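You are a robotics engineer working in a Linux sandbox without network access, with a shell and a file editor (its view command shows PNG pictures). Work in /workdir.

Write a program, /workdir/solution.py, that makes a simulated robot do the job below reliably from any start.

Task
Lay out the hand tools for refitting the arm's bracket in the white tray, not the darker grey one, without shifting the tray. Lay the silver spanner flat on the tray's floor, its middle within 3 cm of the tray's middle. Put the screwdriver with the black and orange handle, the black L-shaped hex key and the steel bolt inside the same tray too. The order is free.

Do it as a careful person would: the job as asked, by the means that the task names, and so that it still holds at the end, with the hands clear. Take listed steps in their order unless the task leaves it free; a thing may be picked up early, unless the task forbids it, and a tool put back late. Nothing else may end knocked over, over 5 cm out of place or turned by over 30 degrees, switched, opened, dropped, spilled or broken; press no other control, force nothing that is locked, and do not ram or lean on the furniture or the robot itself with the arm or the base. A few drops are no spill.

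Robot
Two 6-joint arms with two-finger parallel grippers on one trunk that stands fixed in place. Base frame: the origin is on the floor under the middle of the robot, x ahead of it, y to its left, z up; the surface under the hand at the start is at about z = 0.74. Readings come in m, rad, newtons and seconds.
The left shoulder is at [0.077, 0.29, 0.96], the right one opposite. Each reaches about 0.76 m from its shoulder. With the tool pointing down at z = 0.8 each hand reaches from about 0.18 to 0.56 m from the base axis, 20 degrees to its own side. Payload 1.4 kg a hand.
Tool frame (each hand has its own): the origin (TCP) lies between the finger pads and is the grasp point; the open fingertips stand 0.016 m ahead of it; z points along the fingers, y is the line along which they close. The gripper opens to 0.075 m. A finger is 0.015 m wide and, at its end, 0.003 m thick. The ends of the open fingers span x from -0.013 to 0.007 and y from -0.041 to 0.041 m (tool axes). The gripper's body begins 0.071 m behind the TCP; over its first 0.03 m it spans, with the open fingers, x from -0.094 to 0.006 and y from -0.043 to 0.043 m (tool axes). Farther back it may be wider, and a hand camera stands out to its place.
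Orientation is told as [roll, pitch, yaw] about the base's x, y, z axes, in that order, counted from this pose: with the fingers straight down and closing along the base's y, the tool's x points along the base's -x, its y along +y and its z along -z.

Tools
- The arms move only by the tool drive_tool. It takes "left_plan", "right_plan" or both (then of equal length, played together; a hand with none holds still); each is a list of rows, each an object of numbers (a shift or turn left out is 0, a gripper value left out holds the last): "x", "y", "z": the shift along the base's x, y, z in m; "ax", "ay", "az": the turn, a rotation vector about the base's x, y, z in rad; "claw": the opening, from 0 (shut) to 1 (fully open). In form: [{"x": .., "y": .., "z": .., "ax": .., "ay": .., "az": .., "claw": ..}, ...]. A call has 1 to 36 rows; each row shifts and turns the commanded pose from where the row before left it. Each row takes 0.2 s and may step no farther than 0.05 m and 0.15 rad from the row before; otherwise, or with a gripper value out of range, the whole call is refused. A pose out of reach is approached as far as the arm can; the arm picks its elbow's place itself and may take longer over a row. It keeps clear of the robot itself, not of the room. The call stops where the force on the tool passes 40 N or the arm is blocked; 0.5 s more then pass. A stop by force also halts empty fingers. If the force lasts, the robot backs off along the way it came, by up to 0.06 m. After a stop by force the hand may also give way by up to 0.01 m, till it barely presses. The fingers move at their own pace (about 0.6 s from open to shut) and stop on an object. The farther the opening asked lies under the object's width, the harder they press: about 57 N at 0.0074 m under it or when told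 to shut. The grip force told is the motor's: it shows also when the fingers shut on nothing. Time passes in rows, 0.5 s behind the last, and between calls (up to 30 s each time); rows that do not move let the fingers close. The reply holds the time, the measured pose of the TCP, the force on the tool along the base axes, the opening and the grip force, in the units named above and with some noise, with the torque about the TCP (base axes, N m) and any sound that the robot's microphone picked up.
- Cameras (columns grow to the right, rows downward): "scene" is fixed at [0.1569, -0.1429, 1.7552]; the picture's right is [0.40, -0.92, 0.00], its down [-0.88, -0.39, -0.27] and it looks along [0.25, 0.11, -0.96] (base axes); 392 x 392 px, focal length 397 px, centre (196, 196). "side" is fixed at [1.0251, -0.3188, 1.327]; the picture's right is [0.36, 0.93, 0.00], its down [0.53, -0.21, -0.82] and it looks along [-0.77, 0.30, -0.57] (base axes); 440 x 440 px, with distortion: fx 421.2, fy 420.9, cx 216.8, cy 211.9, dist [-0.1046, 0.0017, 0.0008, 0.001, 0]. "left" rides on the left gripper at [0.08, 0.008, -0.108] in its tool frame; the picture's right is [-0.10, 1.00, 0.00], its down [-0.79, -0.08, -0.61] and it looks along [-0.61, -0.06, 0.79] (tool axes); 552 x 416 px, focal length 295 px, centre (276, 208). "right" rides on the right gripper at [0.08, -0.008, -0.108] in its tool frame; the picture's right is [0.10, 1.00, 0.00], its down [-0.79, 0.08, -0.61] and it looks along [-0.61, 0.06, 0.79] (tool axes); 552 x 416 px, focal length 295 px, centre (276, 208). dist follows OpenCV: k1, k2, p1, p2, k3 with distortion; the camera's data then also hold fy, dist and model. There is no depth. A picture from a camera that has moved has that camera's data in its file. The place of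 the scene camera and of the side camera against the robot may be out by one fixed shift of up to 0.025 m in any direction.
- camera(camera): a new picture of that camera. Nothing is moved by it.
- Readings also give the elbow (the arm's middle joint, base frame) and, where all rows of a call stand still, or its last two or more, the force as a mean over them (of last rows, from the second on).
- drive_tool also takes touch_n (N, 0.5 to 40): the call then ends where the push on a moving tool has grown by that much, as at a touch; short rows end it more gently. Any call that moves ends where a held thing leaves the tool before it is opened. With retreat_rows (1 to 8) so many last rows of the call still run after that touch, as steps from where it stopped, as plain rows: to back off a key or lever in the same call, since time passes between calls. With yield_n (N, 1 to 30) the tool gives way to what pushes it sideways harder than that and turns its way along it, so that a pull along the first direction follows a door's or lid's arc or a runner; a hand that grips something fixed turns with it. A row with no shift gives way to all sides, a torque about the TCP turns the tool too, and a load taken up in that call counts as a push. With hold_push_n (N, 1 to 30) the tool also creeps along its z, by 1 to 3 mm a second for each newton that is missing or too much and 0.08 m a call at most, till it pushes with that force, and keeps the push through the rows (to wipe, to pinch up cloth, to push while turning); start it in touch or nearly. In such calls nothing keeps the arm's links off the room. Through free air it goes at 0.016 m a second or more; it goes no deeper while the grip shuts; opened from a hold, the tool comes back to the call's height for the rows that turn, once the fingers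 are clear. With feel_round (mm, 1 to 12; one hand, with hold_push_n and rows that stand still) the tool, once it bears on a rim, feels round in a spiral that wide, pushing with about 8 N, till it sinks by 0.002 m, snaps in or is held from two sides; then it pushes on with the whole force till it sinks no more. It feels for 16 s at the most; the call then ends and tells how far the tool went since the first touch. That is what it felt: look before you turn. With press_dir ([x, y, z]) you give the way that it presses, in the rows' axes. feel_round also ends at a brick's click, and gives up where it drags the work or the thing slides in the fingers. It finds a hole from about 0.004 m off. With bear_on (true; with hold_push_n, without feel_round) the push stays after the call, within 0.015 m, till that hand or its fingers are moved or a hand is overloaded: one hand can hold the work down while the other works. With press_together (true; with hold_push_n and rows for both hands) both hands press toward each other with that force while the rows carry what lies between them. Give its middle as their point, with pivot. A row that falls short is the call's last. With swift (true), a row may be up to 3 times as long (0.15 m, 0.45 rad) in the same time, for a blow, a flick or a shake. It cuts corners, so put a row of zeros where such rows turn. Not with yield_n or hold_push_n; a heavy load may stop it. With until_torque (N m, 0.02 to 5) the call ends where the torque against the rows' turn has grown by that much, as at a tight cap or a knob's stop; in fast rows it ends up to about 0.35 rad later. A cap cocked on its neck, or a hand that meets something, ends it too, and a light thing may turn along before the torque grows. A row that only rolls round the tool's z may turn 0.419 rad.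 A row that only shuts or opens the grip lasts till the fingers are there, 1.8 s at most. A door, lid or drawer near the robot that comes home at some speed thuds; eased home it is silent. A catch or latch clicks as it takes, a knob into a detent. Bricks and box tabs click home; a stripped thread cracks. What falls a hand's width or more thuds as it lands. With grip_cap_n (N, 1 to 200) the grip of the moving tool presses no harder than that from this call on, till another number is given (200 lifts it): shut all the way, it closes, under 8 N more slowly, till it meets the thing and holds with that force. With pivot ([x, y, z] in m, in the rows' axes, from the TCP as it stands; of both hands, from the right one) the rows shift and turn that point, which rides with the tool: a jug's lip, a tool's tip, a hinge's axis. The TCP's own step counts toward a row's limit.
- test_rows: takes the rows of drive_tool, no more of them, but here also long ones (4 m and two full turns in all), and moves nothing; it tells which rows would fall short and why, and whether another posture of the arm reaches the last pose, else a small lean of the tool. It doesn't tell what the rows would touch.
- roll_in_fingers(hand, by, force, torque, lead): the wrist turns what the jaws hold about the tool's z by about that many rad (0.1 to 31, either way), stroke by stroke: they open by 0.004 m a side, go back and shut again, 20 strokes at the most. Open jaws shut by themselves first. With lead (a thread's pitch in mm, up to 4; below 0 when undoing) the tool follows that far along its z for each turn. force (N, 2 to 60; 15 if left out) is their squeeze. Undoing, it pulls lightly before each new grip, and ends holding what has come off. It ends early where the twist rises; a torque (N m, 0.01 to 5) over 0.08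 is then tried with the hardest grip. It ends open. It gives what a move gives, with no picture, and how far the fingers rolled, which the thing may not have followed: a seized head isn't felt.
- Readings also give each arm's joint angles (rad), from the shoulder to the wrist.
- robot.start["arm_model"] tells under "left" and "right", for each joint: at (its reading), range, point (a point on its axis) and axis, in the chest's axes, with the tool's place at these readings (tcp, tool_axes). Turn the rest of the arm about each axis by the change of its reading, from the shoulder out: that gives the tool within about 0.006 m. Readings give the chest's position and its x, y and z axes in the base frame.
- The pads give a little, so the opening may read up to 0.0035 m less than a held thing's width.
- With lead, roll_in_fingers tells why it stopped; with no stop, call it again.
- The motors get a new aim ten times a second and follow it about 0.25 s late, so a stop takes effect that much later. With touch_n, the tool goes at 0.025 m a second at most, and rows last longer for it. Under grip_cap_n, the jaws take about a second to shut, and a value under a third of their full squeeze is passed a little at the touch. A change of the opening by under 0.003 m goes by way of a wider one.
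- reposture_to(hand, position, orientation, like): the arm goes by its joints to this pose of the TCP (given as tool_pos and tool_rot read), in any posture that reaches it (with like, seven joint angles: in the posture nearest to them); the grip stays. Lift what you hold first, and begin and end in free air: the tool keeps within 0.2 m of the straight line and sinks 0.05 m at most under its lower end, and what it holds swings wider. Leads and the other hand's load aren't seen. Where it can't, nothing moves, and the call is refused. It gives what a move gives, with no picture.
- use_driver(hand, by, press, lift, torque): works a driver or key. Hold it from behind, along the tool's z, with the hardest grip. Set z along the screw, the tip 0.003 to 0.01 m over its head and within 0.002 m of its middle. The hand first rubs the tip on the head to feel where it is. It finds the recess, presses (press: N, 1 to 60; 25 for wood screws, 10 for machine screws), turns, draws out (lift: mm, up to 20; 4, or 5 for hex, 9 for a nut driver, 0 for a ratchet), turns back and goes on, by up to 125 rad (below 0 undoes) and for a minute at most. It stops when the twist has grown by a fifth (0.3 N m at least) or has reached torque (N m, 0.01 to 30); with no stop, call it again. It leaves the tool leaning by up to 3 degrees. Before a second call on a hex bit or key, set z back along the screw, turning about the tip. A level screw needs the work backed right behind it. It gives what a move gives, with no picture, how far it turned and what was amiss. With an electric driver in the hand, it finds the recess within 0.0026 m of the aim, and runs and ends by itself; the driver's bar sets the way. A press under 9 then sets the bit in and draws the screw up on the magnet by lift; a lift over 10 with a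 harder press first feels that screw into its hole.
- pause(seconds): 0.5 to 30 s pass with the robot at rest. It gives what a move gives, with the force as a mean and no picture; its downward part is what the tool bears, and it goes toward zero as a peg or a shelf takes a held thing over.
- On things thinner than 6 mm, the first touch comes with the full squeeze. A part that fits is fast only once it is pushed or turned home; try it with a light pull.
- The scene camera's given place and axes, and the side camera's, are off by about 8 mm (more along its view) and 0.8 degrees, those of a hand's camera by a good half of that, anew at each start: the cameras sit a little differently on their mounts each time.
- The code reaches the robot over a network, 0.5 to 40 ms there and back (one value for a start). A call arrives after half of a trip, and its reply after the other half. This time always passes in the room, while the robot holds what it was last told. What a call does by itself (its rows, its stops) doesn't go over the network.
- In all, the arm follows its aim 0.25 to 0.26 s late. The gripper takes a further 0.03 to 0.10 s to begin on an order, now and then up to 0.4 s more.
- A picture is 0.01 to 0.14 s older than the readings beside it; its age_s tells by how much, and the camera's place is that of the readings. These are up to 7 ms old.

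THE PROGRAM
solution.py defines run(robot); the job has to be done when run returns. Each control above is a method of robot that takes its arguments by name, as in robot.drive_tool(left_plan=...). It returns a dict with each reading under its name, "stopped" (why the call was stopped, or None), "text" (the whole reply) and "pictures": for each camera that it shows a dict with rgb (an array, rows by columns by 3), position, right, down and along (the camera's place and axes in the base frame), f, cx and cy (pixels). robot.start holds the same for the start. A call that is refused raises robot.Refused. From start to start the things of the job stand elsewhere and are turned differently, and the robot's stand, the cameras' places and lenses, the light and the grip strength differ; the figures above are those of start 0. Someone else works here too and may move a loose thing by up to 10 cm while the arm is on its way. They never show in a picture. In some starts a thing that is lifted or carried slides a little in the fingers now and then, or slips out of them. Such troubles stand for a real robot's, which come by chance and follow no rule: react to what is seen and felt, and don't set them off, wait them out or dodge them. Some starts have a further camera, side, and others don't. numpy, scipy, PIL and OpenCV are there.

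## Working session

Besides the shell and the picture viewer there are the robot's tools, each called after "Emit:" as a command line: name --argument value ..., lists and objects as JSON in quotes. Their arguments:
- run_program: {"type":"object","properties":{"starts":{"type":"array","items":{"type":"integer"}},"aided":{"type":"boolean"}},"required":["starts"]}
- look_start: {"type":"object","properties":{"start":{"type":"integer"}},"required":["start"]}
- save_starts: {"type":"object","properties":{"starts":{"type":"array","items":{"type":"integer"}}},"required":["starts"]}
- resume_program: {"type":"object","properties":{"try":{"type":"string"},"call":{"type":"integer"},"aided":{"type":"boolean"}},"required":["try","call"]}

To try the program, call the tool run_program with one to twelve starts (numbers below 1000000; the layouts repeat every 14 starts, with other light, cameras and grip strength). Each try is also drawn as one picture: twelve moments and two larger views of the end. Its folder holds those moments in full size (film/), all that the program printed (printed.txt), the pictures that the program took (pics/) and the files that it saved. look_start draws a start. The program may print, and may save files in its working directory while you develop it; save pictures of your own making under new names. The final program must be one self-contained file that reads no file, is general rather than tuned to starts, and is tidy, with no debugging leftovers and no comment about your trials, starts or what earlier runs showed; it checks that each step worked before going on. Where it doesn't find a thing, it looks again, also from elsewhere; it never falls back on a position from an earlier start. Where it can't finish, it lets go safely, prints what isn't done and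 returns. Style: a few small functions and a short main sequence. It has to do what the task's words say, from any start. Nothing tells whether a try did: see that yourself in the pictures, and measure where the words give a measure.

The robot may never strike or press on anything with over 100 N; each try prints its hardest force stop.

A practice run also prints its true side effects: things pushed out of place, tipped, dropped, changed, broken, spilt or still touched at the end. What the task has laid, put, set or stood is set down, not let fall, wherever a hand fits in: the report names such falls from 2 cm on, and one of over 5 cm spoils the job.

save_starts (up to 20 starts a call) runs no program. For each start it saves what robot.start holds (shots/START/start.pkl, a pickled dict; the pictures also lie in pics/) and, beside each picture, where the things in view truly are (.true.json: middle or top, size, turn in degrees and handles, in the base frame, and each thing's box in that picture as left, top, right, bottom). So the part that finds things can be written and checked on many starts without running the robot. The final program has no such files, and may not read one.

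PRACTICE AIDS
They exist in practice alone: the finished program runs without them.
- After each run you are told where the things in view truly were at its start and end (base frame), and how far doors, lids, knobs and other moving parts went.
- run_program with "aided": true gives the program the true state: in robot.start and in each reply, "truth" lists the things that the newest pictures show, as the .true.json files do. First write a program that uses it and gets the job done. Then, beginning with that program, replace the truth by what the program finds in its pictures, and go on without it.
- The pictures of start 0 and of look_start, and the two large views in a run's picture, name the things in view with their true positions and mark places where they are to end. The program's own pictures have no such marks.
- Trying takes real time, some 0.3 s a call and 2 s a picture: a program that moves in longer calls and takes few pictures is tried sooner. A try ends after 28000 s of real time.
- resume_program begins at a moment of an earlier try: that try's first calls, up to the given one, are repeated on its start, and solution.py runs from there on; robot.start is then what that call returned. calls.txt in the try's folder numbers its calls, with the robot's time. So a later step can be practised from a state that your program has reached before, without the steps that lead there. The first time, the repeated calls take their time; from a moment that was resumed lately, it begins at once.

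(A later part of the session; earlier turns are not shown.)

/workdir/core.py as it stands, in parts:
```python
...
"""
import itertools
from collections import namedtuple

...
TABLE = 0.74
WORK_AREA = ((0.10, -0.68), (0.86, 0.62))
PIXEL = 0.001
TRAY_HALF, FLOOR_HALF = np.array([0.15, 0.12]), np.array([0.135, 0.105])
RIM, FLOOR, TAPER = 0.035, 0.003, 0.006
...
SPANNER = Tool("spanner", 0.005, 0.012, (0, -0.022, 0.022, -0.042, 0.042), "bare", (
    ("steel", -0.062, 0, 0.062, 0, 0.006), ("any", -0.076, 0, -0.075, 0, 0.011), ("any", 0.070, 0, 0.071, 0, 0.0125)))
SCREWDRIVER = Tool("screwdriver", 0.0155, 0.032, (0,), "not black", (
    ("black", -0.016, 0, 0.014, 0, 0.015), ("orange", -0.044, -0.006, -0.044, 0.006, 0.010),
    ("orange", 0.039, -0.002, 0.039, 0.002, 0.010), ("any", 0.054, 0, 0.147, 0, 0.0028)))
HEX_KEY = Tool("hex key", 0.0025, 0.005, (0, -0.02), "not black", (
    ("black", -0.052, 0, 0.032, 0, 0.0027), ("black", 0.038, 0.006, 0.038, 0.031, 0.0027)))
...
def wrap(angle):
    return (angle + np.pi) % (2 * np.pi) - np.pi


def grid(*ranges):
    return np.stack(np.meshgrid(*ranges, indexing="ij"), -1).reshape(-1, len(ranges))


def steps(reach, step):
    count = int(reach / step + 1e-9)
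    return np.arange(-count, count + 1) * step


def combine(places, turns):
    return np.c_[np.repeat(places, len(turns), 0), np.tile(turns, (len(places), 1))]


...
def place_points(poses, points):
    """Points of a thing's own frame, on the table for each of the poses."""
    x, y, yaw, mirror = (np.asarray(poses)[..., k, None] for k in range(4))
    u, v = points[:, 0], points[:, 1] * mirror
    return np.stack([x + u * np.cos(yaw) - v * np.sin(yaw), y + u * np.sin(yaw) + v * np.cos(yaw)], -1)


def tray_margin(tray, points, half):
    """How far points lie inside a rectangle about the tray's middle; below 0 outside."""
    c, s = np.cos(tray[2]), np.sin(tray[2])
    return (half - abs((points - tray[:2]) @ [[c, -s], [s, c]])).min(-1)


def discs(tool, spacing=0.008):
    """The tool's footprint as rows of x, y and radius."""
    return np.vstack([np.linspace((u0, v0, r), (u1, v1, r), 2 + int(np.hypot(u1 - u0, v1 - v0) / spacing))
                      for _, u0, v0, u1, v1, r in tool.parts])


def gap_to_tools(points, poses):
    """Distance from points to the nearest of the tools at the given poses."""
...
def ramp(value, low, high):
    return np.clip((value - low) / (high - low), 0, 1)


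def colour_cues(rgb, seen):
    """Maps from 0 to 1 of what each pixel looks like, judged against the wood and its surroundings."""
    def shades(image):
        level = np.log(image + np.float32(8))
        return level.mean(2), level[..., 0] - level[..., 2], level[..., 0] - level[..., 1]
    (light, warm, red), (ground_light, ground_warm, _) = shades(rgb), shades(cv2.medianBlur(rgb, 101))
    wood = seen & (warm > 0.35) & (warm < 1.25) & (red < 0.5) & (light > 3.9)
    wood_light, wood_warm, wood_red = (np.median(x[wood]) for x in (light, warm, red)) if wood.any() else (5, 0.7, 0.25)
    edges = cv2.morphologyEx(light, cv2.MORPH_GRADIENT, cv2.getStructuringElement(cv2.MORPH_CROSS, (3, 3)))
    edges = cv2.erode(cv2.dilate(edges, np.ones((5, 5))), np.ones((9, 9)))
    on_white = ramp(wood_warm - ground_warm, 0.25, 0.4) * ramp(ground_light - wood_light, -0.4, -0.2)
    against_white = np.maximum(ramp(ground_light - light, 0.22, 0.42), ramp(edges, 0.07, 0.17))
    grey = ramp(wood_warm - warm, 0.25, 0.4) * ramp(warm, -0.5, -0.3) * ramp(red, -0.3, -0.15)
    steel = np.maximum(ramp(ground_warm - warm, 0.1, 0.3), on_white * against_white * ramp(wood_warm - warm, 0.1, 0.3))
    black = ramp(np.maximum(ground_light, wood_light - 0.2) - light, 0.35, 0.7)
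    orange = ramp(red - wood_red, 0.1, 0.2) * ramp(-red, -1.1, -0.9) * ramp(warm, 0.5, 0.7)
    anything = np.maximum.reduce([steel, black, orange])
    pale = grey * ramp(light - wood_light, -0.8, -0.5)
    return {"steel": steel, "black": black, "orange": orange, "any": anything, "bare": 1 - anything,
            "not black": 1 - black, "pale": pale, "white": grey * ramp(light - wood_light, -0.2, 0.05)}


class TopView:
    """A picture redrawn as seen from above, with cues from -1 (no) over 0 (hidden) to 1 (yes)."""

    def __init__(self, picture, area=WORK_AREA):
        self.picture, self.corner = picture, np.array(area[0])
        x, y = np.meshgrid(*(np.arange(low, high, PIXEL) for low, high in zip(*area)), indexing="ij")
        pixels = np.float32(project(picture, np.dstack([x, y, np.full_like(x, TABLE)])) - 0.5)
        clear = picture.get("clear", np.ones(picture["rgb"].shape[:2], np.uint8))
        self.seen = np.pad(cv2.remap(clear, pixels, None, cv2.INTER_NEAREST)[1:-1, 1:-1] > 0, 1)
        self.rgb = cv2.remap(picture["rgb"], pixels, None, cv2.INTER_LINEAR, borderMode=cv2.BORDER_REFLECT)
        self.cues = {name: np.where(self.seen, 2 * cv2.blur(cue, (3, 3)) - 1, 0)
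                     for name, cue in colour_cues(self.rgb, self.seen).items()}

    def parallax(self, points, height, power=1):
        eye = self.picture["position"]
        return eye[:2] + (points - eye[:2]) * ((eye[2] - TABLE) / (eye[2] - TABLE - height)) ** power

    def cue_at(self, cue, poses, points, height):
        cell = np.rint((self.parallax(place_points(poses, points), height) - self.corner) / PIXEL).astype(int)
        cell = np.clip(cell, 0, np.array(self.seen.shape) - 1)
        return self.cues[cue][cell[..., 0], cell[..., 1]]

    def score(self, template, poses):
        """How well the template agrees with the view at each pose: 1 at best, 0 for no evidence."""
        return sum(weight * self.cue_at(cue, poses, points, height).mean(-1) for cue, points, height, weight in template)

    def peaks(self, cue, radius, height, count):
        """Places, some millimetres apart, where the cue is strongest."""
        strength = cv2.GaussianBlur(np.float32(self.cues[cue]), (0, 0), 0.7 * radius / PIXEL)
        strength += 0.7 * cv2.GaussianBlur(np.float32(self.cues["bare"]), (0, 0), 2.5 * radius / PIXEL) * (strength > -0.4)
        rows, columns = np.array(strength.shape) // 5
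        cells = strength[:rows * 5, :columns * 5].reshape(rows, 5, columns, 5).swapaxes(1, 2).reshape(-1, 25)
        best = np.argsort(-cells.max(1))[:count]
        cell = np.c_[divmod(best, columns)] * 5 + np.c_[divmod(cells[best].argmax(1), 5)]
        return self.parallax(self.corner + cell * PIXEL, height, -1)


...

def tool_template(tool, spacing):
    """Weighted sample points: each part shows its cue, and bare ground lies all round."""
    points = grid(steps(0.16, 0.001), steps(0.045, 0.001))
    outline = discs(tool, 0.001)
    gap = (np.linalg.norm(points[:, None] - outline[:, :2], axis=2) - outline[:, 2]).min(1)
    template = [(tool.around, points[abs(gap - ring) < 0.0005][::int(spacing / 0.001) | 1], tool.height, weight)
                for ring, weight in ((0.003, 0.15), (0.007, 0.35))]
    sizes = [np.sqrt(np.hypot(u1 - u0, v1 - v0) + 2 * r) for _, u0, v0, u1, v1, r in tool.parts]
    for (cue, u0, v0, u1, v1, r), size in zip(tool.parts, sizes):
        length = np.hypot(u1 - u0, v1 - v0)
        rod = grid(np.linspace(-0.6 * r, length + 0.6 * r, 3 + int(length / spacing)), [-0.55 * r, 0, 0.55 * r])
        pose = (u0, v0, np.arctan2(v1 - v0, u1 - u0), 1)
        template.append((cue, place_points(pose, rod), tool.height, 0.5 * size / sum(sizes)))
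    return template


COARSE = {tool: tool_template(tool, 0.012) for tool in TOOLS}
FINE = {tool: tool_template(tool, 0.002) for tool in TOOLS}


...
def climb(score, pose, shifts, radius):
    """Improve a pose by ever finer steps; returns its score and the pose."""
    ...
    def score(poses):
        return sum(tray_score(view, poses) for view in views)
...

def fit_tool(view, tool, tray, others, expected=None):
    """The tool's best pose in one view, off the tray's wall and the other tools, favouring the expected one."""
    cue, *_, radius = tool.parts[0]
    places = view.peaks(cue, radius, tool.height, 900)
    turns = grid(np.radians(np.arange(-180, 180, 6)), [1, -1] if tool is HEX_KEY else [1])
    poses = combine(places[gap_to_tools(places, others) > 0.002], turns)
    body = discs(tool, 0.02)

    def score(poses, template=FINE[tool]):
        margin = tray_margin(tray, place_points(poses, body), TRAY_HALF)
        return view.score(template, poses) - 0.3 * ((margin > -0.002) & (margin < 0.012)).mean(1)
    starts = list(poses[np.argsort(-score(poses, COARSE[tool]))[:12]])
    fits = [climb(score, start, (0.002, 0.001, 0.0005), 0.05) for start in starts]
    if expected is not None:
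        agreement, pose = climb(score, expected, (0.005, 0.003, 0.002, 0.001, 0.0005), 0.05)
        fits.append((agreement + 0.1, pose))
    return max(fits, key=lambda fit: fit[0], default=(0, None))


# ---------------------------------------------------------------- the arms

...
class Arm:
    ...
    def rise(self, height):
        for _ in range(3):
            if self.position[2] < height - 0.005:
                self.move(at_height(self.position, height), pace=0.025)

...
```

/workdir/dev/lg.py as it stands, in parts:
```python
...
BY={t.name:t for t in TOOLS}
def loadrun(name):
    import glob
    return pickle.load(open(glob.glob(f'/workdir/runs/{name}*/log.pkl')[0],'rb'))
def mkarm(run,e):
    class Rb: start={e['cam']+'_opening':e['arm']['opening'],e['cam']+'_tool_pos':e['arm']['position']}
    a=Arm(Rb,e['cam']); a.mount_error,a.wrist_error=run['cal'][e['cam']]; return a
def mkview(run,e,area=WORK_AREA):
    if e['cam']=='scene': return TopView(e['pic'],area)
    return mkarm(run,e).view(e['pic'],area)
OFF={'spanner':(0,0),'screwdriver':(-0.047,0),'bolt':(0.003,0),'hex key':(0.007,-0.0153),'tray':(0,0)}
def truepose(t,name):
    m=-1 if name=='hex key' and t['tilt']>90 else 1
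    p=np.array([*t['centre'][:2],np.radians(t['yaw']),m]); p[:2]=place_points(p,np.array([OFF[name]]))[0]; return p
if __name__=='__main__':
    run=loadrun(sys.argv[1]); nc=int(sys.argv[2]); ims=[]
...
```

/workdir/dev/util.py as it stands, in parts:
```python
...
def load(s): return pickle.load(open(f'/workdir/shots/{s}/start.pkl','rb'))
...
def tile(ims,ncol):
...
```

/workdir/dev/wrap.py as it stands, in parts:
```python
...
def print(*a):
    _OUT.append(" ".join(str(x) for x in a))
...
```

```bash
cd /workdir
cd dev && cat > ev.py <<'EOF'
# offline perception test: true score/error and best false score per picture and tool
from lg import *
import glob, core
from multiprocessing import Pool
def cases(name):
    run=loadrun(name); T={}; out=[]; seen=set()
    for i,e in enumerate(run['log']):
        T.update(e['truth'])
        if e['cam']=='scene' or len(T)<5: continue
        key=(e['cam'],tuple(np.round(e['pic']['position']/0.02).astype(int)),tuple(tuple(np.round(np.array(T[n]['centre'])/0.02).astype(int)) for n in BY))
        if key in seen: continue
        seen.add(key); out.append((i,dict(T)))
    return run,out
def job(name):
    run,cs=cases(name); res=[]
    for i,T in cs[:45]:
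        e=run['log'][i]; close=e['arm']['position'][2]<0.9
        P={n:truepose(T[n],n) for n in OFF}
        tcp=e['arm']['position']; near=min(BY,key=lambda n:np.linalg.norm(P[n][:2]-tcp[:2]-(tcp-e['pic']['position'])[:2]*0.3))
        v=mkview(run,e,(P[near][:2]-.28,P[near][:2]+.28) if close else WORK_AREA)
        for n in ([near] if close else BY):
            t=BY[n]
            sc,p=climb(lambda q:v.score(FINE[t],q),P[n],(0.005,0.003,0.002,0.001,0.0005),0.05)
            cell=np.clip(np.rint((v.parallax(place_points(p,discs(t)),t.height)-v.corner)/PIXEL).astype(int),0,np.array(v.seen.shape)-1)
            vis=v.seen[cell[:,0],cell[:,1]].mean()
            fs,fp=fit_tool(v,t,P['tray'],{t:P[n]} if False else {})
            far=fp is not None and np.linalg.norm(fp[:2]-P[n][:2])>0.025
            if not far:
                pk=v.peaks; v.peaks=lambda *a:(lambda q:q[gap_to_tools(q,{t:P[n]})>0.02])(pk(*a))
                gs,gp=fit_tool(v,t,P['tray'],{}); del v.peaks
            else: gs,gp=fs,fp
            what='-'
            if gp is not None:
                what=min(BY,key=lambda m:gap_to_tools(gp[None,:2],{BY[m]:P[m]})[0])
                if gap_to_tools(gp[None,:2],{BY[what]:P[what]})[0]>0.012:
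                    m=tray_margin(P['tray'],gp[:2],TRAY_HALF); what='wall' if -0.02<m<0.03 else 'floor' if m>0 else 'other'
            d=p-P[n]; c,s=np.cos(p[2]),np.sin(p[2])
            res.append(dict(run=name,i=i,tool=n,close=close,low=tcp[2]<0.82,intray=tray_margin(P['tray'],P[n][:2],TRAY_HALF)>0,vis=vis,true=sc,along=d[0]*c+d[1]*s,lat=-d[0]*s+d[1]*c,best=fs,bestfar=far,
                 bestyaw=0 if fp is None else abs(wrap(fp[2]-P[n][2])),false=gs,fp=gp,what=what))
    return res
def report(R):
    for n in BY:
        for tag,f in(('far table',lambda r:not r['close'] and not r['intray'] and r['vis']>.9),('far tray',lambda r:not r['close'] and r['intray'] and r['vis']>.9),('close table',lambda r:r['close'] and not r['intray'] and r['vis']>.4),('close tray',lambda r:r['close'] and r['intray'] and r['vis']>.4)):
            q=[r for r in R if r['tool']==n and f(r)]
            if q: print('%-12s%-12s n%3d true pct0,10,50'%(n,tag,len(q)),np.percentile([r['true'] for r in q],[0,10,50]).round(2),'err90 mm',(1000*np.percentile([[abs(r['along']),abs(r['lat'])] for r in q],90,axis=0)).round(),'wrong best',sum(r['bestfar'] for r in q),'flipped',sum(not r['bestfar'] and r['bestyaw']>.5 for r in q))
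        for w in sorted({r['what'] for r in R if r['tool']==n and r['what']!=n}):
            q=sorted([r for r in R if r['tool']==n and r['what']==w],key=lambda r:-r['false'])
            if q[0]['false']>.5: print('      false on %-12s'%w,' '.join('%.2f(%s:%d)'%(r['false'],r['run'].replace('_start','s'),r['i']) for r in q[:4]),'n>.55:',sum(r['false']>.55 for r in q))
if __name__=='__main__':
    cv2.setNumThreads(1)
    names=sorted(d.split('/')[-2] for a in sys.argv[1:] for d in glob.glob(f'/workdir/runs/{a}*/log.pkl'))
    with Pool(2) as p: R=sum(p.map(job,names,1),[])
    pickle.dump(R,open('ev.pkl','wb')); report(R)
EOF
export OMP_NUM_THREADS=1 OPENBLAS_NUM_THREADS=1; time python3 ev.py 010 012
```

```text
spanner     far table    n 35 true pct0,10,50 [0.5  0.72 0.87] err90 mm [4. 6.] wrong best 0 flipped 1
spanner     far tray     n 22 true pct0,10,50 [0.63 0.63 0.8 ] err90 mm [4. 4.] wrong best 0 flipped 7
spanner     close table  n 30 true pct0,10,50 [0.61 0.64 0.78] err90 mm [8. 3.] wrong best 0 flipped 0
spanner     close tray   n 14 true pct0,10,50 [0.68 0.71 0.81] err90 mm [9. 6.] wrong best 0 flipped 3
      false on hex key      0.50(010s2:47) 0.50(010s2:39) 0.44(012s9:24) 0.41(012s10:33) n>.55: 0
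      false on other        0.61(010s1:23) 0.60(012s9:22) 0.60(012s13:43) 0.60(010s1:7) n>.55: 30
      false on screwdriver  0.56(012s12:0) 0.54(012s12:11) 0.52(010s3:34) 0.49(012s9:25) n>.55: 1
      false on wall         0.63(012s13:11) 0.62(012s7:1) 0.62(012s5:11) 0.61(012s13:1) n>.55: 20
screwdriver far table    n 31 true pct0,10,50 [0.64 0.67 0.77] err90 mm [9. 8.] wrong best 0 flipped 0
screwdriver far tray     n 27 true pct0,10,50 [0.3  0.56 0.75] err90 mm [18.  5.] wrong best 1 flipped 0
screwdriver close table  n 39 true pct0,10,50 [0.4  0.46 0.64] err90 mm [20.  4.] wrong best 7 flipped 0
screwdriver close tray   n 12 true pct0,10,50 [0.62 0.63 0.76] err90 mm [21.  6.] wrong best 2 flipped 0
      false on other        0.63(012s13:12) 0.63(012s13:42) 0.62(012s13:7) 0.62(012s13:82) n>.55: 8
hex key     far table    n 50 true pct0,10,50 [0.62 0.73 0.86] err90 mm [6. 5.] wrong best 2 flipped 0
hex key     far tray     n 55 true pct0,10,50 [0.49 0.78 0.88] err90 mm [6. 8.] wrong best 4 flipped 0
hex key     close table  n 31 true pct0,10,50 [0.45 0.63 0.8 ] err90 mm [6. 7.] wrong best 4 flipped 0
hex key     close tray   n 14 true pct0,10,50 [0.87 0.91 0.94] err90 mm [9. 4.] wrong best 0 flipped 0
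      false on other        0.75(012s6:24) 0.70(012s6:5) 0.68(012s12:11) 0.68(012s7:0) n>.55: 80
      false on screwdriver  0.63(012s8:16) 0.58(012s6:22) 0.57(012s12:41) 0.57(010s1:23) n>.55: 13
      false on spanner      0.66(010s3:34) 0.65(012s8:40) 0.65(012s9:15) 0.64(010s3:23) n>.55: 17
      false on wall         0.67(012s11:7) 0.66(012s5:7) 0.64(012s8:7) 0.63(010s1:17) n>.55: 10
bolt        far table    n 73 true pct0,10,50 [0.52 0.69 0.77] err90 mm [13.  6.] wrong best 11 flipped 1
bolt        far tray     n 27 true pct0,10,50 [0.41 0.5  0.7 ] err90 mm [8. 7.] wrong best 10 flipped 2
bolt        close table  n 37 true pct0,10,50 [0.   0.61 0.76] err90 mm [16. 10.] wrong best 3 flipped 0
bolt        close tray   n  9 true pct0,10,50 [0.58 0.67 0.79] err90 mm [13.  5.] wrong best 2 flipped 0
      false on floor        0.76(012s10:26) 0.49(012s8:28) n>.55: 1
      false on hex key      0.81(010s2:39) 0.81(010s2:47) 0.81(012s5:24) 0.77(010s1:23) n>.55: 32
      false on other        0.72(012s7:18) 0.66(012s8:5) 0.66(012s9:6) 0.65(012s8:6) n>.55: 62
      false on screwdriver  0.72(012s12:17) 0.72(012s7:0) 0.70(010s0:22) 0.69(012s10:7) n>.55: 9
      false on spanner      0.85(012s5:22) 0.85(012s7:2) 0.84(012s8:1) 0.84(012s13:0) n>.55: 122
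      false on wall         0.60(012s5:1) 0.59(012s5:5) 0.57(012s13:5) 0.57(010s2:46) n>.55: 7
real	7m4.086s
user	12m44.223s
sys	0m37.128s
```

```bash
cd /workdir/dev && cat > fp.py <<'EOF'
from lg import *
R=pickle.load(open('ev.pkl','rb')); runs={}
def crop(r,p,label):
    run=runs.setdefault(r['run'],loadrun(r['run'])); tool=BY[r['tool']]
    v=mkview(run,run['log'][r['i']],(p[:2]-.28,p[:2]+.28))
    h=0.11 if tool in(SPANNER,SCREWDRIVER) else 0.07; sc=h/80
    U,V=np.meshgrid(np.arange(-80,80)*sc+(0.04 if tool is SCREWDRIVER else 0),np.arange(-45,45)*sc)
    P=(v.parallax(place_points(p,np.c_[U.ravel(),V.ravel()]),tool.height)-v.corner)/PIXEL
    P=np.float32(P[:,::-1].reshape(*U.shape,2)); g=lambda m: cv2.remap(m,P,None,cv2.INTER_LINEAR)
    rgb=g(v.rgb)[...,::-1].copy(); c=lambda n: np.uint8(127.5*(1+g(np.float32(v.cues[n]))))
    cv2.putText(rgb,label,(2,11),0,.38,(255,0,0),1)
    return np.vstack([rgb,np.dstack([c('steel'),c('black'),c('orange')]),np.zeros((3,160,3),np.uint8)+255])
ims=[]
for a in sys.argv[1:]:
    n,w,k=a.split(':'); n={'s':'spanner','d':'screwdriver','k':'hex key','b':'bolt'}[n]; k=int(k)
    if w=='low':
        q=sorted([r for r in R if r['tool']==n and r['vis']>(.4 if r['close'] else .9)],key=lambda r:r['true'])
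    else: q=sorted([r for r in R if r['tool']==n and r['what'].startswith(w) and r['what']!=n],key=lambda r:-r['false'])
    used=[]
    for r in q:
        if w=='low':
            run=runs.setdefault(r['run'],loadrun(r['run'])); T={}
            for e in run['log'][:r['i']+1]: T.update(e['truth'])
            p=truepose(T[n],n); s=r['true']
        else: p,s=r['fp'],r['false']
        if any(u[0]==r['run'] and np.linalg.norm(u[1]-p[:2])<.03 for u in used): continue
        used.append((r['run'],p[:2])); ims.append(crop(r,p,'%.2f %s:%d %d,%d'%(s,r['run'][2:].replace('_start','s'),r['i'],p[0]*100,p[1]*100)))
        if len(used)>=k: break
cv2.imwrite('m1.png',tile(ims,8))
EOF
python3 fp.py k:other:8 k:sp:3 k:wall:3 k:scr:2 b:other:6 b:hex:2 s:other:4 s:wall:2 d:other:2 b:low:8 k:low:4 s:low:4
```

```text
(no output)
```

View /workdir/dev/m1.png

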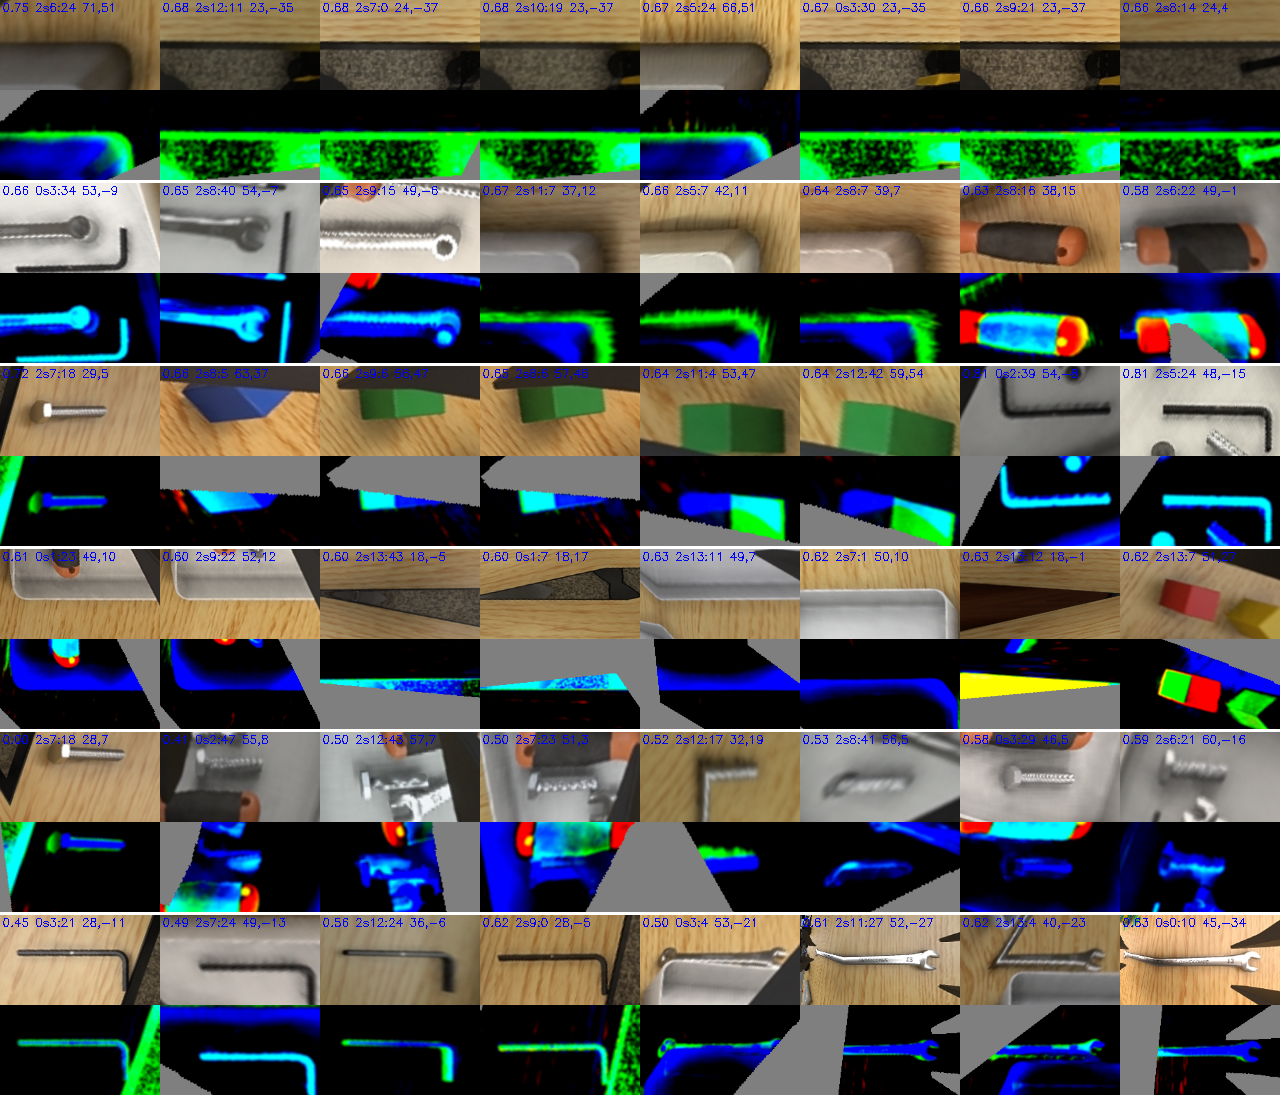

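```bash
cd /workdir && cp core.py dev/core_v3.py && python3 - <<'EOF'
s=open('core.py').read()
def rep(a,b,n=1):
    global s
    assert s.count(a)==n,(s.count(a),a)
    s=s.replace(a,b)
def between(a,b,new):
    global s
    i=s.index(a); j=s.index(b,i) if b else len(s)
    s=s[:i]+new+s[j:]
rep("import itertools\n","import copy\nimport itertools\n")
rep('''        self.seen = np.pad(cv2.remap(clear, pixels, None, cv2.INTER_NEAREST)[1:-1, 1:-1] > 0, 1)
''','''        eye = picture["position"]
        steep = np.hypot(x - eye[0], y - eye[1]) < 2.2 * (eye[2] - TABLE)
        self.seen = np.pad((steep & (cv2.remap(clear, pixels, None, cv2.INTER_NEAREST) > 0))[1:-1, 1:-1], 1)
''')
between("    def cue_at(","    def peaks(",'''    def cells(self, poses, points, height):
        return np.rint((self.parallax(place_points(poses, points), height) - self.corner) / PIXEL).astype(np.int32)

    def cue_at(self, cue, poses, points, height):
        cell = np.clip(self.cells(poses, points, height), 0, np.array(self.seen.shape) - 1)
        return self.cues[cue][cell[..., 0], cell[..., 1]]

    def without(self, tray, tools):
        """The view with the tray's wall and the given tools blanked out."""
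        keep = np.ones(self.seen.shape, np.uint8)
        corners = np.array([(-1, -1), (-1, 1), (1, 1), (1, -1)])
        for height in np.linspace(0, RIM, 6):
            cv2.polylines(keep, [self.cells(tray, corners * (TRAY_HALF - 0.005), height)[:, ::-1].copy()], True, 0, 16)
        for tool, pose in tools.items():
            body = discs(tool, 0.003)
            for (row, column), radius in zip(self.cells(pose, body, tool.height), body[:, 2]):
                cv2.circle(keep, (int(column), int(row)), int((1.2 * radius + 0.007) / PIXEL), 0, -1)
        view = copy.copy(self)
        view.cues = {name: cue * keep for name, cue in self.cues.items()}
        return view

    def score(self, template, poses, trust=0):
        """How well a template agrees with the view: 1 at best, less its most contradicted part.

        What is hidden counts as agreeing by the given trust.
        """
        agreement = contradiction = 0
        for cue, points, height, weight in template:
            values = self.cue_at(cue, poses, points, height)
            agreement = agreement + weight * np.where(values == 0, trust, values).mean(-1)
            contradiction = np.maximum(contradiction, np.maximum(-values, 0).mean(-1))
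        return agreement - 0.35 * contradiction ** 2

''')
between("def tool_template(","COARSE =",'''def tool_template(tool, spacing):
    """Weighted groups of sample points: each part shows its cue, and bare ground lies on all four sides."""
    points, outline = grid(steps(0.165, 0.001), steps(0.045, 0.001)), discs(tool, 0.001)
    gaps = np.linalg.norm(points[:, None] - outline[:, :2], axis=2) - outline[:, 2]
    on_ring = (abs(gaps.min(1) - 0.0035) < 0.0003) | (abs(gaps.min(1) - 0.007) < 0.0005)
    ring, outward = points[on_ring], (points - outline[gaps.argmin(1), :2])[on_ring]
    side = np.rint(np.arctan2(outward[:, 1], outward[:, 0]) / (np.pi / 2)) % 4
    sides = [(tool.around, ring[side == k][::int(spacing / 0.001) | 1], tool.height) for k in range(4)]
    parts = []
    for cue, u0, v0, u1, v1, r in tool.parts:
        length = np.hypot(u1 - u0, v1 - v0)
        rod = grid(np.linspace(-0.6 * r, length + 0.6 * r, 3 + int((length + r) / spacing)), [-0.55 * r, 0, 0.55 * r])
        top = tool.height + 0.75 * min(r, tool.height)
        parts.append((cue, place_points((u0, v0, np.arctan2(v1 - v0, u1 - u0), 1), rod), top))
    return [(cue, points, height, 0.5 * len(points) ** 0.5 / sum(len(other[1]) ** 0.5 for other in groups))
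            for groups in (sides, parts) for cue, points, height in groups]


''')
between("def fit_tool(","# ---------------------------------------------------------------- the arms",'''def fit_tool(view, tool):
    """The tool's best score and pose anywhere in a view."""
    cue, *_, radius = tool.parts[0]
    turns = grid(np.radians(np.arange(-180, 180, 6)), [1, -1] if tool is HEX_KEY else [1])
    poses = combine(view.peaks(cue, radius, tool.height, 900), turns)
    starts = poses[np.argsort(-view.score(COARSE[tool], poses))[:12]]
    fits = [climb(lambda poses: view.score(FINE[tool], poses), start, (0.002, 0.001, 0.0005), 0.05) for start in starts]
    return max(fits, key=lambda fit: fit[0])


def refit_tool(view, tool, expected):
    """The tool's best score and pose close to where it is expected, which gets the benefit of the doubt."""
    _, pose = climb(lambda poses: view.score(FINE[tool], poses), expected, (0.005, 0.003, 0.002, 0.001, 0.0005), 0.05)
    return view.score(FINE[tool], pose, trust=0.4) + 0.1, pose


''')
open('core.py','w').write(s)
EOF
cd dev && python3 - <<'EOF'
s=open('ev.py').read()
i=s.index("            t=BY[n]\n"); j=s.index("            what='-'")
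s=s[:i]+'''            t=BY[n]; names=list(BY)
            oth={BY[m]:P[m] for m in BY if m!=n and (close or names.index(m)<names.index(n) or tray_margin(P['tray'],P[m][:2],TRAY_HALF)>0)}
            w=v.without(P['tray'],oth)
            rs,p=refit_tool(w,t,P[n]); sc=w.score(FINE[t],p)
            cell=np.clip(v.cells(p,discs(t),t.height),0,np.array(v.seen.shape)-1)
            vis=v.seen[cell[:,0],cell[:,1]].mean()
            fs,fp=fit_tool(w,t)
            far=np.linalg.norm(fp[:2]-P[n][:2])>0.025
            gs,gp=(fs,fp) if far else fit_tool(w.without(P['tray'],{t:p}),t)
            # refit at a wrong place: 4 cm to the side, as after a push
            ws=max(refit_tool(w,t,P[n]+(0.05*np.cos(P[n][2]+k),0.05*np.sin(P[n][2]+k),0,0))[0] for k in(1.57,-1.57))
'''+s[j:]
s=s.replace("vis=vis,true=sc,","vis=vis,true=sc,refit=rs,wrong=ws,").replace("'err90 mm'","'refit',np.percentile([r['refit'] for r in q],[0,10]).round(2),'wrongplace',np.percentile([r['wrong'] for r in q],[90,100]).round(2),'err90'")
s=s.replace("if T[n]","if T[n]").replace("true pct0,10,50","true")
open('ev.py','w').write(s)
EOF
export OMP_NUM_THREADS=1 OPENBLAS_NUM_THREADS=1; time python3 ev.py 010 012
```

```text
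spanner     far table    n 37 true [0.28 0.64 0.83] refit [0.56 0.78] wrongplace [0.65 0.74] err90 [4. 6.] wrong best 1 flipped 2
spanner     far tray     n 24 true [0.57 0.68 0.82] refit [0.67 0.83] wrongplace [0.63 0.65] err90 [5. 4.] wrong best 0 flipped 7
spanner     close table  n 30 true [0.51 0.56 0.71] refit [0.73 0.78] wrongplace [0.6  0.67] err90 [10.  3.] wrong best 0 flipped 2
spanner     close tray   n 14 true [0.65 0.72 0.76] refit [0.75 0.82] wrongplace [0.16 0.65] err90 [12.  6.] wrong best 0 flipped 6
      false on other        0.62(012s13:43) 0.60(012s11:30) 0.59(012s11:8) 0.59(012s13:13) n>.55: 11
screwdriver far table    n 31 true [0.63 0.66 0.77] refit [0.73 0.8 ] wrongplace [0.59 0.67] err90 [7. 9.] wrong best 0 flipped 0
screwdriver far tray     n 26 true [0.45 0.51 0.7 ] refit [0.57 0.67] wrongplace [0.66 0.67] err90 [13.  4.] wrong best 0 flipped 0
screwdriver close table  n 39 true [0.34 0.36 0.59] refit [0.52 0.55] wrongplace [0.28 0.63] err90 [14.  3.] wrong best 3 flipped 0
screwdriver close tray   n 12 true [0.58 0.59 0.75] refit [0.77 0.78] wrongplace [0.66 0.68] err90 [19.  5.] wrong best 1 flipped 0
hex key     far table    n 51 true [0.51 0.66 0.85] refit [0.61 0.76] wrongplace [0.55 0.61] err90 [6. 6.] wrong best 2 flipped 0
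hex key     far tray     n 55 true [0.16 0.73 0.85] refit [0.26 0.87] wrongplace [0.61 0.63] err90 [5. 7.] wrong best 5 flipped 0
hex key     close table  n 31 true [0.34 0.48 0.77] refit [0.44 0.59] wrongplace [0.3  0.36] err90 [8. 7.] wrong best 6 flipped 0
hex key     close tray   n 14 true [0.72 0.77 0.92] refit [0.89 0.91] wrongplace [0.62 0.63] err90 [8. 4.] wrong best 0 flipped 0
      false on other        0.61(012s9:16) 0.60(012s6:24) 0.59(012s5:24) 0.58(012s9:15) n>.55: 16
bolt        far table    n 72 true [0.6  0.69 0.78] refit [0.7  0.81] wrongplace [0.63 0.68] err90 [11.  5.] wrong best 0 flipped 3
bolt        far tray     n 27 true [0.33 0.45 0.77] refit [0.56 0.62] wrongplace [0.66 0.67] err90 [10.  5.] wrong best 4 flipped 7
bolt        close table  n 37 true [-0.35  0.48  0.72] refit [-0.25  0.58] wrongplace [0.49 0.61] err90 [14. 10.] wrong best 1 flipped 0
bolt        close tray   n  9 true [0.56 0.61 0.83] refit [0.67 0.71] wrongplace [0.7  0.73] err90 [11.  5.] wrong best 1 flipped 0
      false on floor        0.54(012s11:45) n>.55: 0
      false on hex key      0.57(010s2:47) 0.57(010s2:39) 0.45(012s5:20) 0.44(012s6:1) n>.55: 2
      false on other        0.72(010s2:5) 0.72(012s12:43) 0.71(012s8:5) 0.70(012s9:24) n>.55: 98
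      false on spanner      0.53(012s7:25) 0.51(010s2:43) n>.55: 0
      false on wall         0.55(012s5:24) 0.50(012s5:5) 0.49(012s7:5) 0.44(012s6:24) n>.55: 1
real	7m4.383s
user	12m59.515s
sys	0m24.438s
```

```bash
cd /workdir/dev && python3 fp.py b:other:8 k:other:4 s:other:4 b:low:8 k:low:8 d:low:5 s:low:3
```

```text
(no output)
```

View /workdir/dev/m1.png

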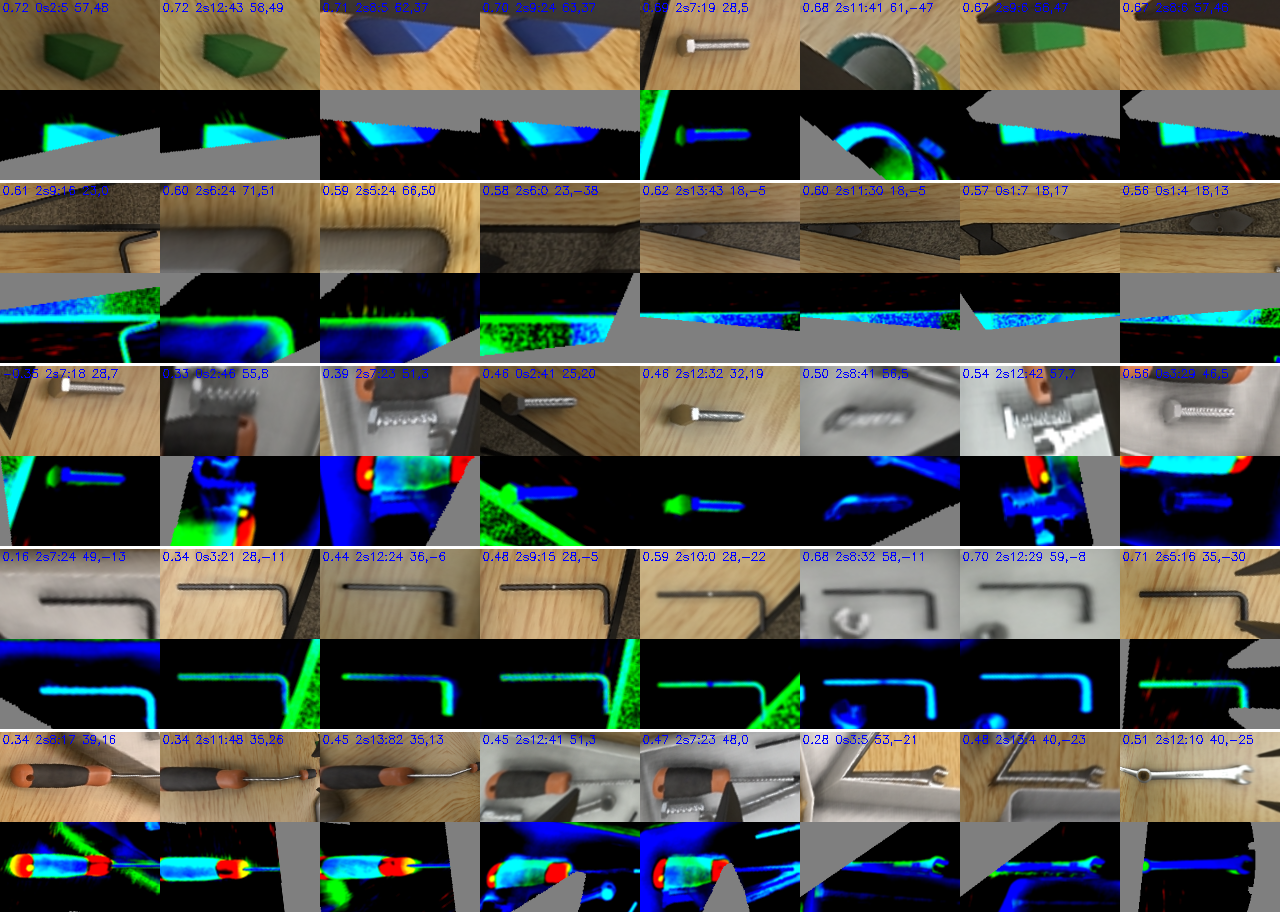

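```bash
cd /workdir && python3 - <<'EOF'
s=open('core.py').read()
def rep(a,b,n=1):
    global s
    assert s.count(a)==n,(s.count(a),a)
    s=s.replace(a,b)
def between(a,b,new):
    global s
    i=s.index(a); j=s.index(b,i) if b else len(s)
    s=s[:i]+new+s[j:]
between("    on_white = ramp(","class TopView",'''    on_white = ramp(wood_warm - ground_warm, 0.25, 0.4) * ramp(ground_light - wood_light, -0.4, -0.2)
    against_white = np.maximum(ramp(ground_light - light, 0.22, 0.42), ramp(edges, 0.07, 0.17))
    against_wood = ramp(ground_warm - warm, 0.1, 0.3)
    cool = np.maximum(against_wood, on_white * against_white * ramp(wood_warm - warm, 0.1, 0.3))
    dark = np.maximum(ground_light, wood_light - 0.2) - light
    black = np.maximum(ramp(dark, 0.35, 0.7), ramp(dark, 0.05, 0.25) * against_wood)
    orange = ramp(red - wood_red, 0.1, 0.2) * ramp(-red, -1.1, -0.9) * ramp(warm, 0.5, 0.7)
    anything = np.maximum.reduce([cool, black, orange])
    neutral = ramp(warm, -0.45, -0.25) * ramp(red, -0.25, -0.12)
    grey = neutral * ramp(wood_warm - warm, 0.25, 0.4)
    return {"steel": cool * neutral, "black": black, "orange": orange, "any": anything, "bare": 1 - anything,
            "not black": 1 - black, "pale": grey * ramp(light - wood_light, -0.8, -0.5),
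            "white": grey * ramp(light - wood_light, -0.2, 0.05)}


''')
open('core.py','w').write(s)
EOF
cd dev && cat > gr.py <<'EOF'
from lg import *
R=pickle.load(open('ev.pkl','rb')); runs={}
for a in sys.argv[1:]:
    n,k=a.split(':'); n={'s':'spanner','d':'screwdriver','k':'hex key','b':'bolt'}[n]; t=BY[n]
    print(n,[(c[:3],len(p),round(w,2)) for c,p,h,w in FINE[t]])
    q=sorted([r for r in R if r['tool']==n and r['vis']>(.4 if r['close'] else .9)],key=lambda r:r['true']); used=[]
    for r in q:
        if (r['run'],r['close']) in used: continue
        used.append((r['run'],r['close']))
        run=runs.setdefault(r['run'],loadrun(r['run'])); T={}
        for e in run['log'][:r['i']+1]: T.update(e['truth'])
        P={m:truepose(T[m],m) for m in OFF}
        v=mkview(run,run['log'][r['i']],(P[n][:2]-.28,P[n][:2]+.28)).without(P['tray'],{BY[m]:P[m] for m in BY if m!=n})
        sc,p=refit_tool(v,t,P[n])
        print(r['run'],r['i'],'C' if r['close'] else 'F','%.2f %.2f'%(v.score(FINE[t],p),sc),' '.join('%5.2f/%.1f'%(x.mean(),(x!=0).mean()) for x in [v.cue_at(c,p,pts,h) for c,pts,h,w in FINE[t]]),((p-P[n])[:2]*1000).round())
        if len(used)>=int(k): break
EOF
python3 gr.py d:10 b:9 k:6 s:6
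```

```text
screwdriver [('not', 18, 0.07), ('not', 118, 0.18), ('not', 20, 0.07), ('not', 118, 0.18), ('bla', 75, 0.13), ('ora', 42, 0.1), ('ora', 30, 0.08), ('any', 150, 0.19)]
012_start8 17 C 0.43 0.65  0.39/0.6  0.69/0.7  0.05/1.0  0.33/0.5  1.00/1.0  0.99/1.0  0.07/1.0  0.12/0.3 [ 4. -2.]
012_start11 48 C 0.40 0.58  0.20/0.6  0.58/0.8  0.46/1.0  0.48/0.8  1.00/1.0 -0.05/1.0  0.01/1.0  0.54/0.6 [19.  1.]
012_start13 82 C 0.50 0.74  0.11/0.6  0.52/0.7  0.05/0.3  0.62/0.8  0.97/1.0 -0.13/0.1  0.91/1.0  0.55/0.6 [ 3. -2.]
012_start12 41 F 0.42 0.55  0.57/0.9  0.49/0.7  0.62/1.0  0.78/1.0  0.32/1.0  0.19/1.0  1.00/1.0  0.03/1.0 [4. 1.]
012_start7 23 F 0.45 0.64  0.39/0.5  0.38/0.7  0.45/0.6  0.81/0.9  0.33/1.0  0.39/1.0  0.59/0.6  0.32/0.7 [-2. -3.]
012_start12 22 C 0.49 0.74  0.20/0.6  0.45/0.5  0.77/1.0  0.42/0.5  1.00/1.0  0.46/1.0  0.97/1.0  0.08/0.1 [-1.  7.]
010_start3 19 C 0.50 0.76  0.34/0.6  0.43/0.5  0.76/1.0  0.44/0.5  1.00/1.0  0.45/1.0  0.99/1.0  0.11/0.1 [8. 3.]
010_start2 13 C 0.51 0.75  0.21/0.6  0.50/0.5  0.78/1.0  0.36/0.5  1.00/1.0  0.52/1.0  0.97/1.0  0.13/0.2 [8. 9.]
012_start9 13 C 0.55 0.79  0.32/0.6  0.48/0.6  0.80/1.0  0.46/0.5  1.00/1.0  0.57/1.0  1.00/1.0  0.18/0.2 [ 5. -7.]
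012_start10 36 F 0.54 0.66  0.44/0.9  0.56/0.8  0.65/1.0  0.88/1.0  0.65/1.0  0.24/1.0  0.93/0.9  0.26/1.0 [3. 7.]
bolt [('bar', 11, 0.1), ('bar', 27, 0.15), ('bar', 11, 0.1), ('bar', 27, 0.15), ('ste', 78, 0.31), ('ste', 30, 0.19)]
012_start7 18 C -0.35 -0.25  1.00/1.0  1.00/1.0  1.00/1.0  1.00/1.0 -1.00/1.0 -1.00/1.0 [ 5. 10.]
010_start2 46 F 0.33 0.58  0.77/0.8  0.46/1.0  0.36/0.4  0.28/0.3  0.35/0.8  0.03/0.3 [ 6. -7.]
012_start7 23 F 0.40 0.57  0.15/0.6  0.58/0.6  0.34/1.0 -0.12/1.0  0.59/0.7  0.75/1.0 [ 6. -6.]
010_start2 41 C 0.46 0.56  1.00/1.0  0.92/1.0  0.10/1.0  0.98/1.0  0.22/1.0  0.23/1.0 [10. -1.]
012_start12 32 C 0.46 0.56  1.00/1.0  1.00/1.0  0.10/1.0  1.00/1.0  0.16/1.0  0.20/1.0 [5. 3.]
012_start8 41 F 0.50 0.60  0.94/1.0  0.90/1.0  0.47/1.0  1.00/1.0  0.28/1.0  0.06/1.0 [-4. -5.]
012_start12 42 F 0.50 0.64  0.10/1.0  0.05/0.8  0.98/1.0  0.43/0.6  0.57/1.0  0.86/1.0 [-8.  2.]
010_start3 29 C 0.56 0.67  0.95/1.0  1.00/1.0  0.66/1.0  0.86/0.9  0.26/1.0  0.33/1.0 [ 3. 12.]
010_start0 22 F 0.61 0.71  0.69/1.0  0.98/1.0  1.00/1.0  1.00/1.0  0.61/1.0 -0.10/1.0 [-0. -7.]
hex key [('not', 28, 0.1), ('not', 67, 0.15), ('not', 29, 0.1), ('not', 67, 0.15), ('bla', 138, 0.31), ('bla', 48, 0.19)]
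012_start7 24 F 0.17 0.27  0.54/1.0  0.98/1.0  1.00/1.0  0.99/1.0  0.64/1.0 -0.94/1.0 [ 6. -7.]
010_start3 21 C 0.65 0.75 -0.09/1.0  0.83/1.0  0.99/1.0  1.00/1.0  0.73/1.0  0.75/1.0 [1. 8.]
012_start12 24 C 0.74 0.84  0.49/1.0  1.00/1.0  0.99/1.0  1.00/1.0  0.48/1.0  0.77/1.0 [ 2. -7.]
012_start9 15 C 0.66 0.76 -0.18/1.0  0.91/1.0  1.00/1.0  1.00/1.0  0.80/1.0  0.70/1.0 [-1.  7.]
012_start9 0 F 0.54 0.64 -0.18/1.0  0.76/1.0 -0.04/1.0  0.94/1.0  0.75/1.0  0.62/1.0 [-8.  3.]
012_start10 0 F 0.62 0.72  0.22/1.0  0.82/1.0  0.67/1.0  1.00/1.0  0.53/1.0  0.60/1.0 [-1.  0.]
spanner [('bar', 17, 0.08), ('bar', 69, 0.17), ('bar', 16, 0.08), ('bar', 69, 0.17), ('ste', 204, 0.29), ('any', 27, 0.11), ('any', 27, 0.11)]
010_start3 5 F 0.28 0.56  0.74/0.9  0.00/0.0  0.12/0.1  0.70/0.7  0.26/0.8  0.00/0.0  0.29/1.0 [6. 2.]
012_start13 4 F 0.48 0.71  0.89/0.9  0.26/0.3  0.04/0.1  0.65/0.7  0.80/1.0  0.07/0.1  0.24/1.0 [2. 3.]
012_start12 10 C 0.51 0.73  0.06/0.1  0.70/0.9 -0.00/0.1  0.83/0.8  0.68/1.0  0.61/1.0 -0.11/0.1 [ 3. -4.]
012_start11 27 C 0.53 0.76  0.56/0.9  0.70/0.7  0.10/0.1  0.66/0.7  0.79/0.8  0.00/0.0  0.33/1.0 [-9. -1.]
010_start3 10 C 0.54 0.76  0.30/0.9  0.73/0.8  0.10/0.1  0.62/0.7  0.89/0.9  0.00/0.0  0.35/1.0 [2. 1.]
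010_start1 10 C 0.57 0.79  0.17/0.9  0.69/0.8  0.12/0.1  0.65/0.7  0.88/0.9  0.00/0.0  0.88/1.0 [-10.   1.]
```

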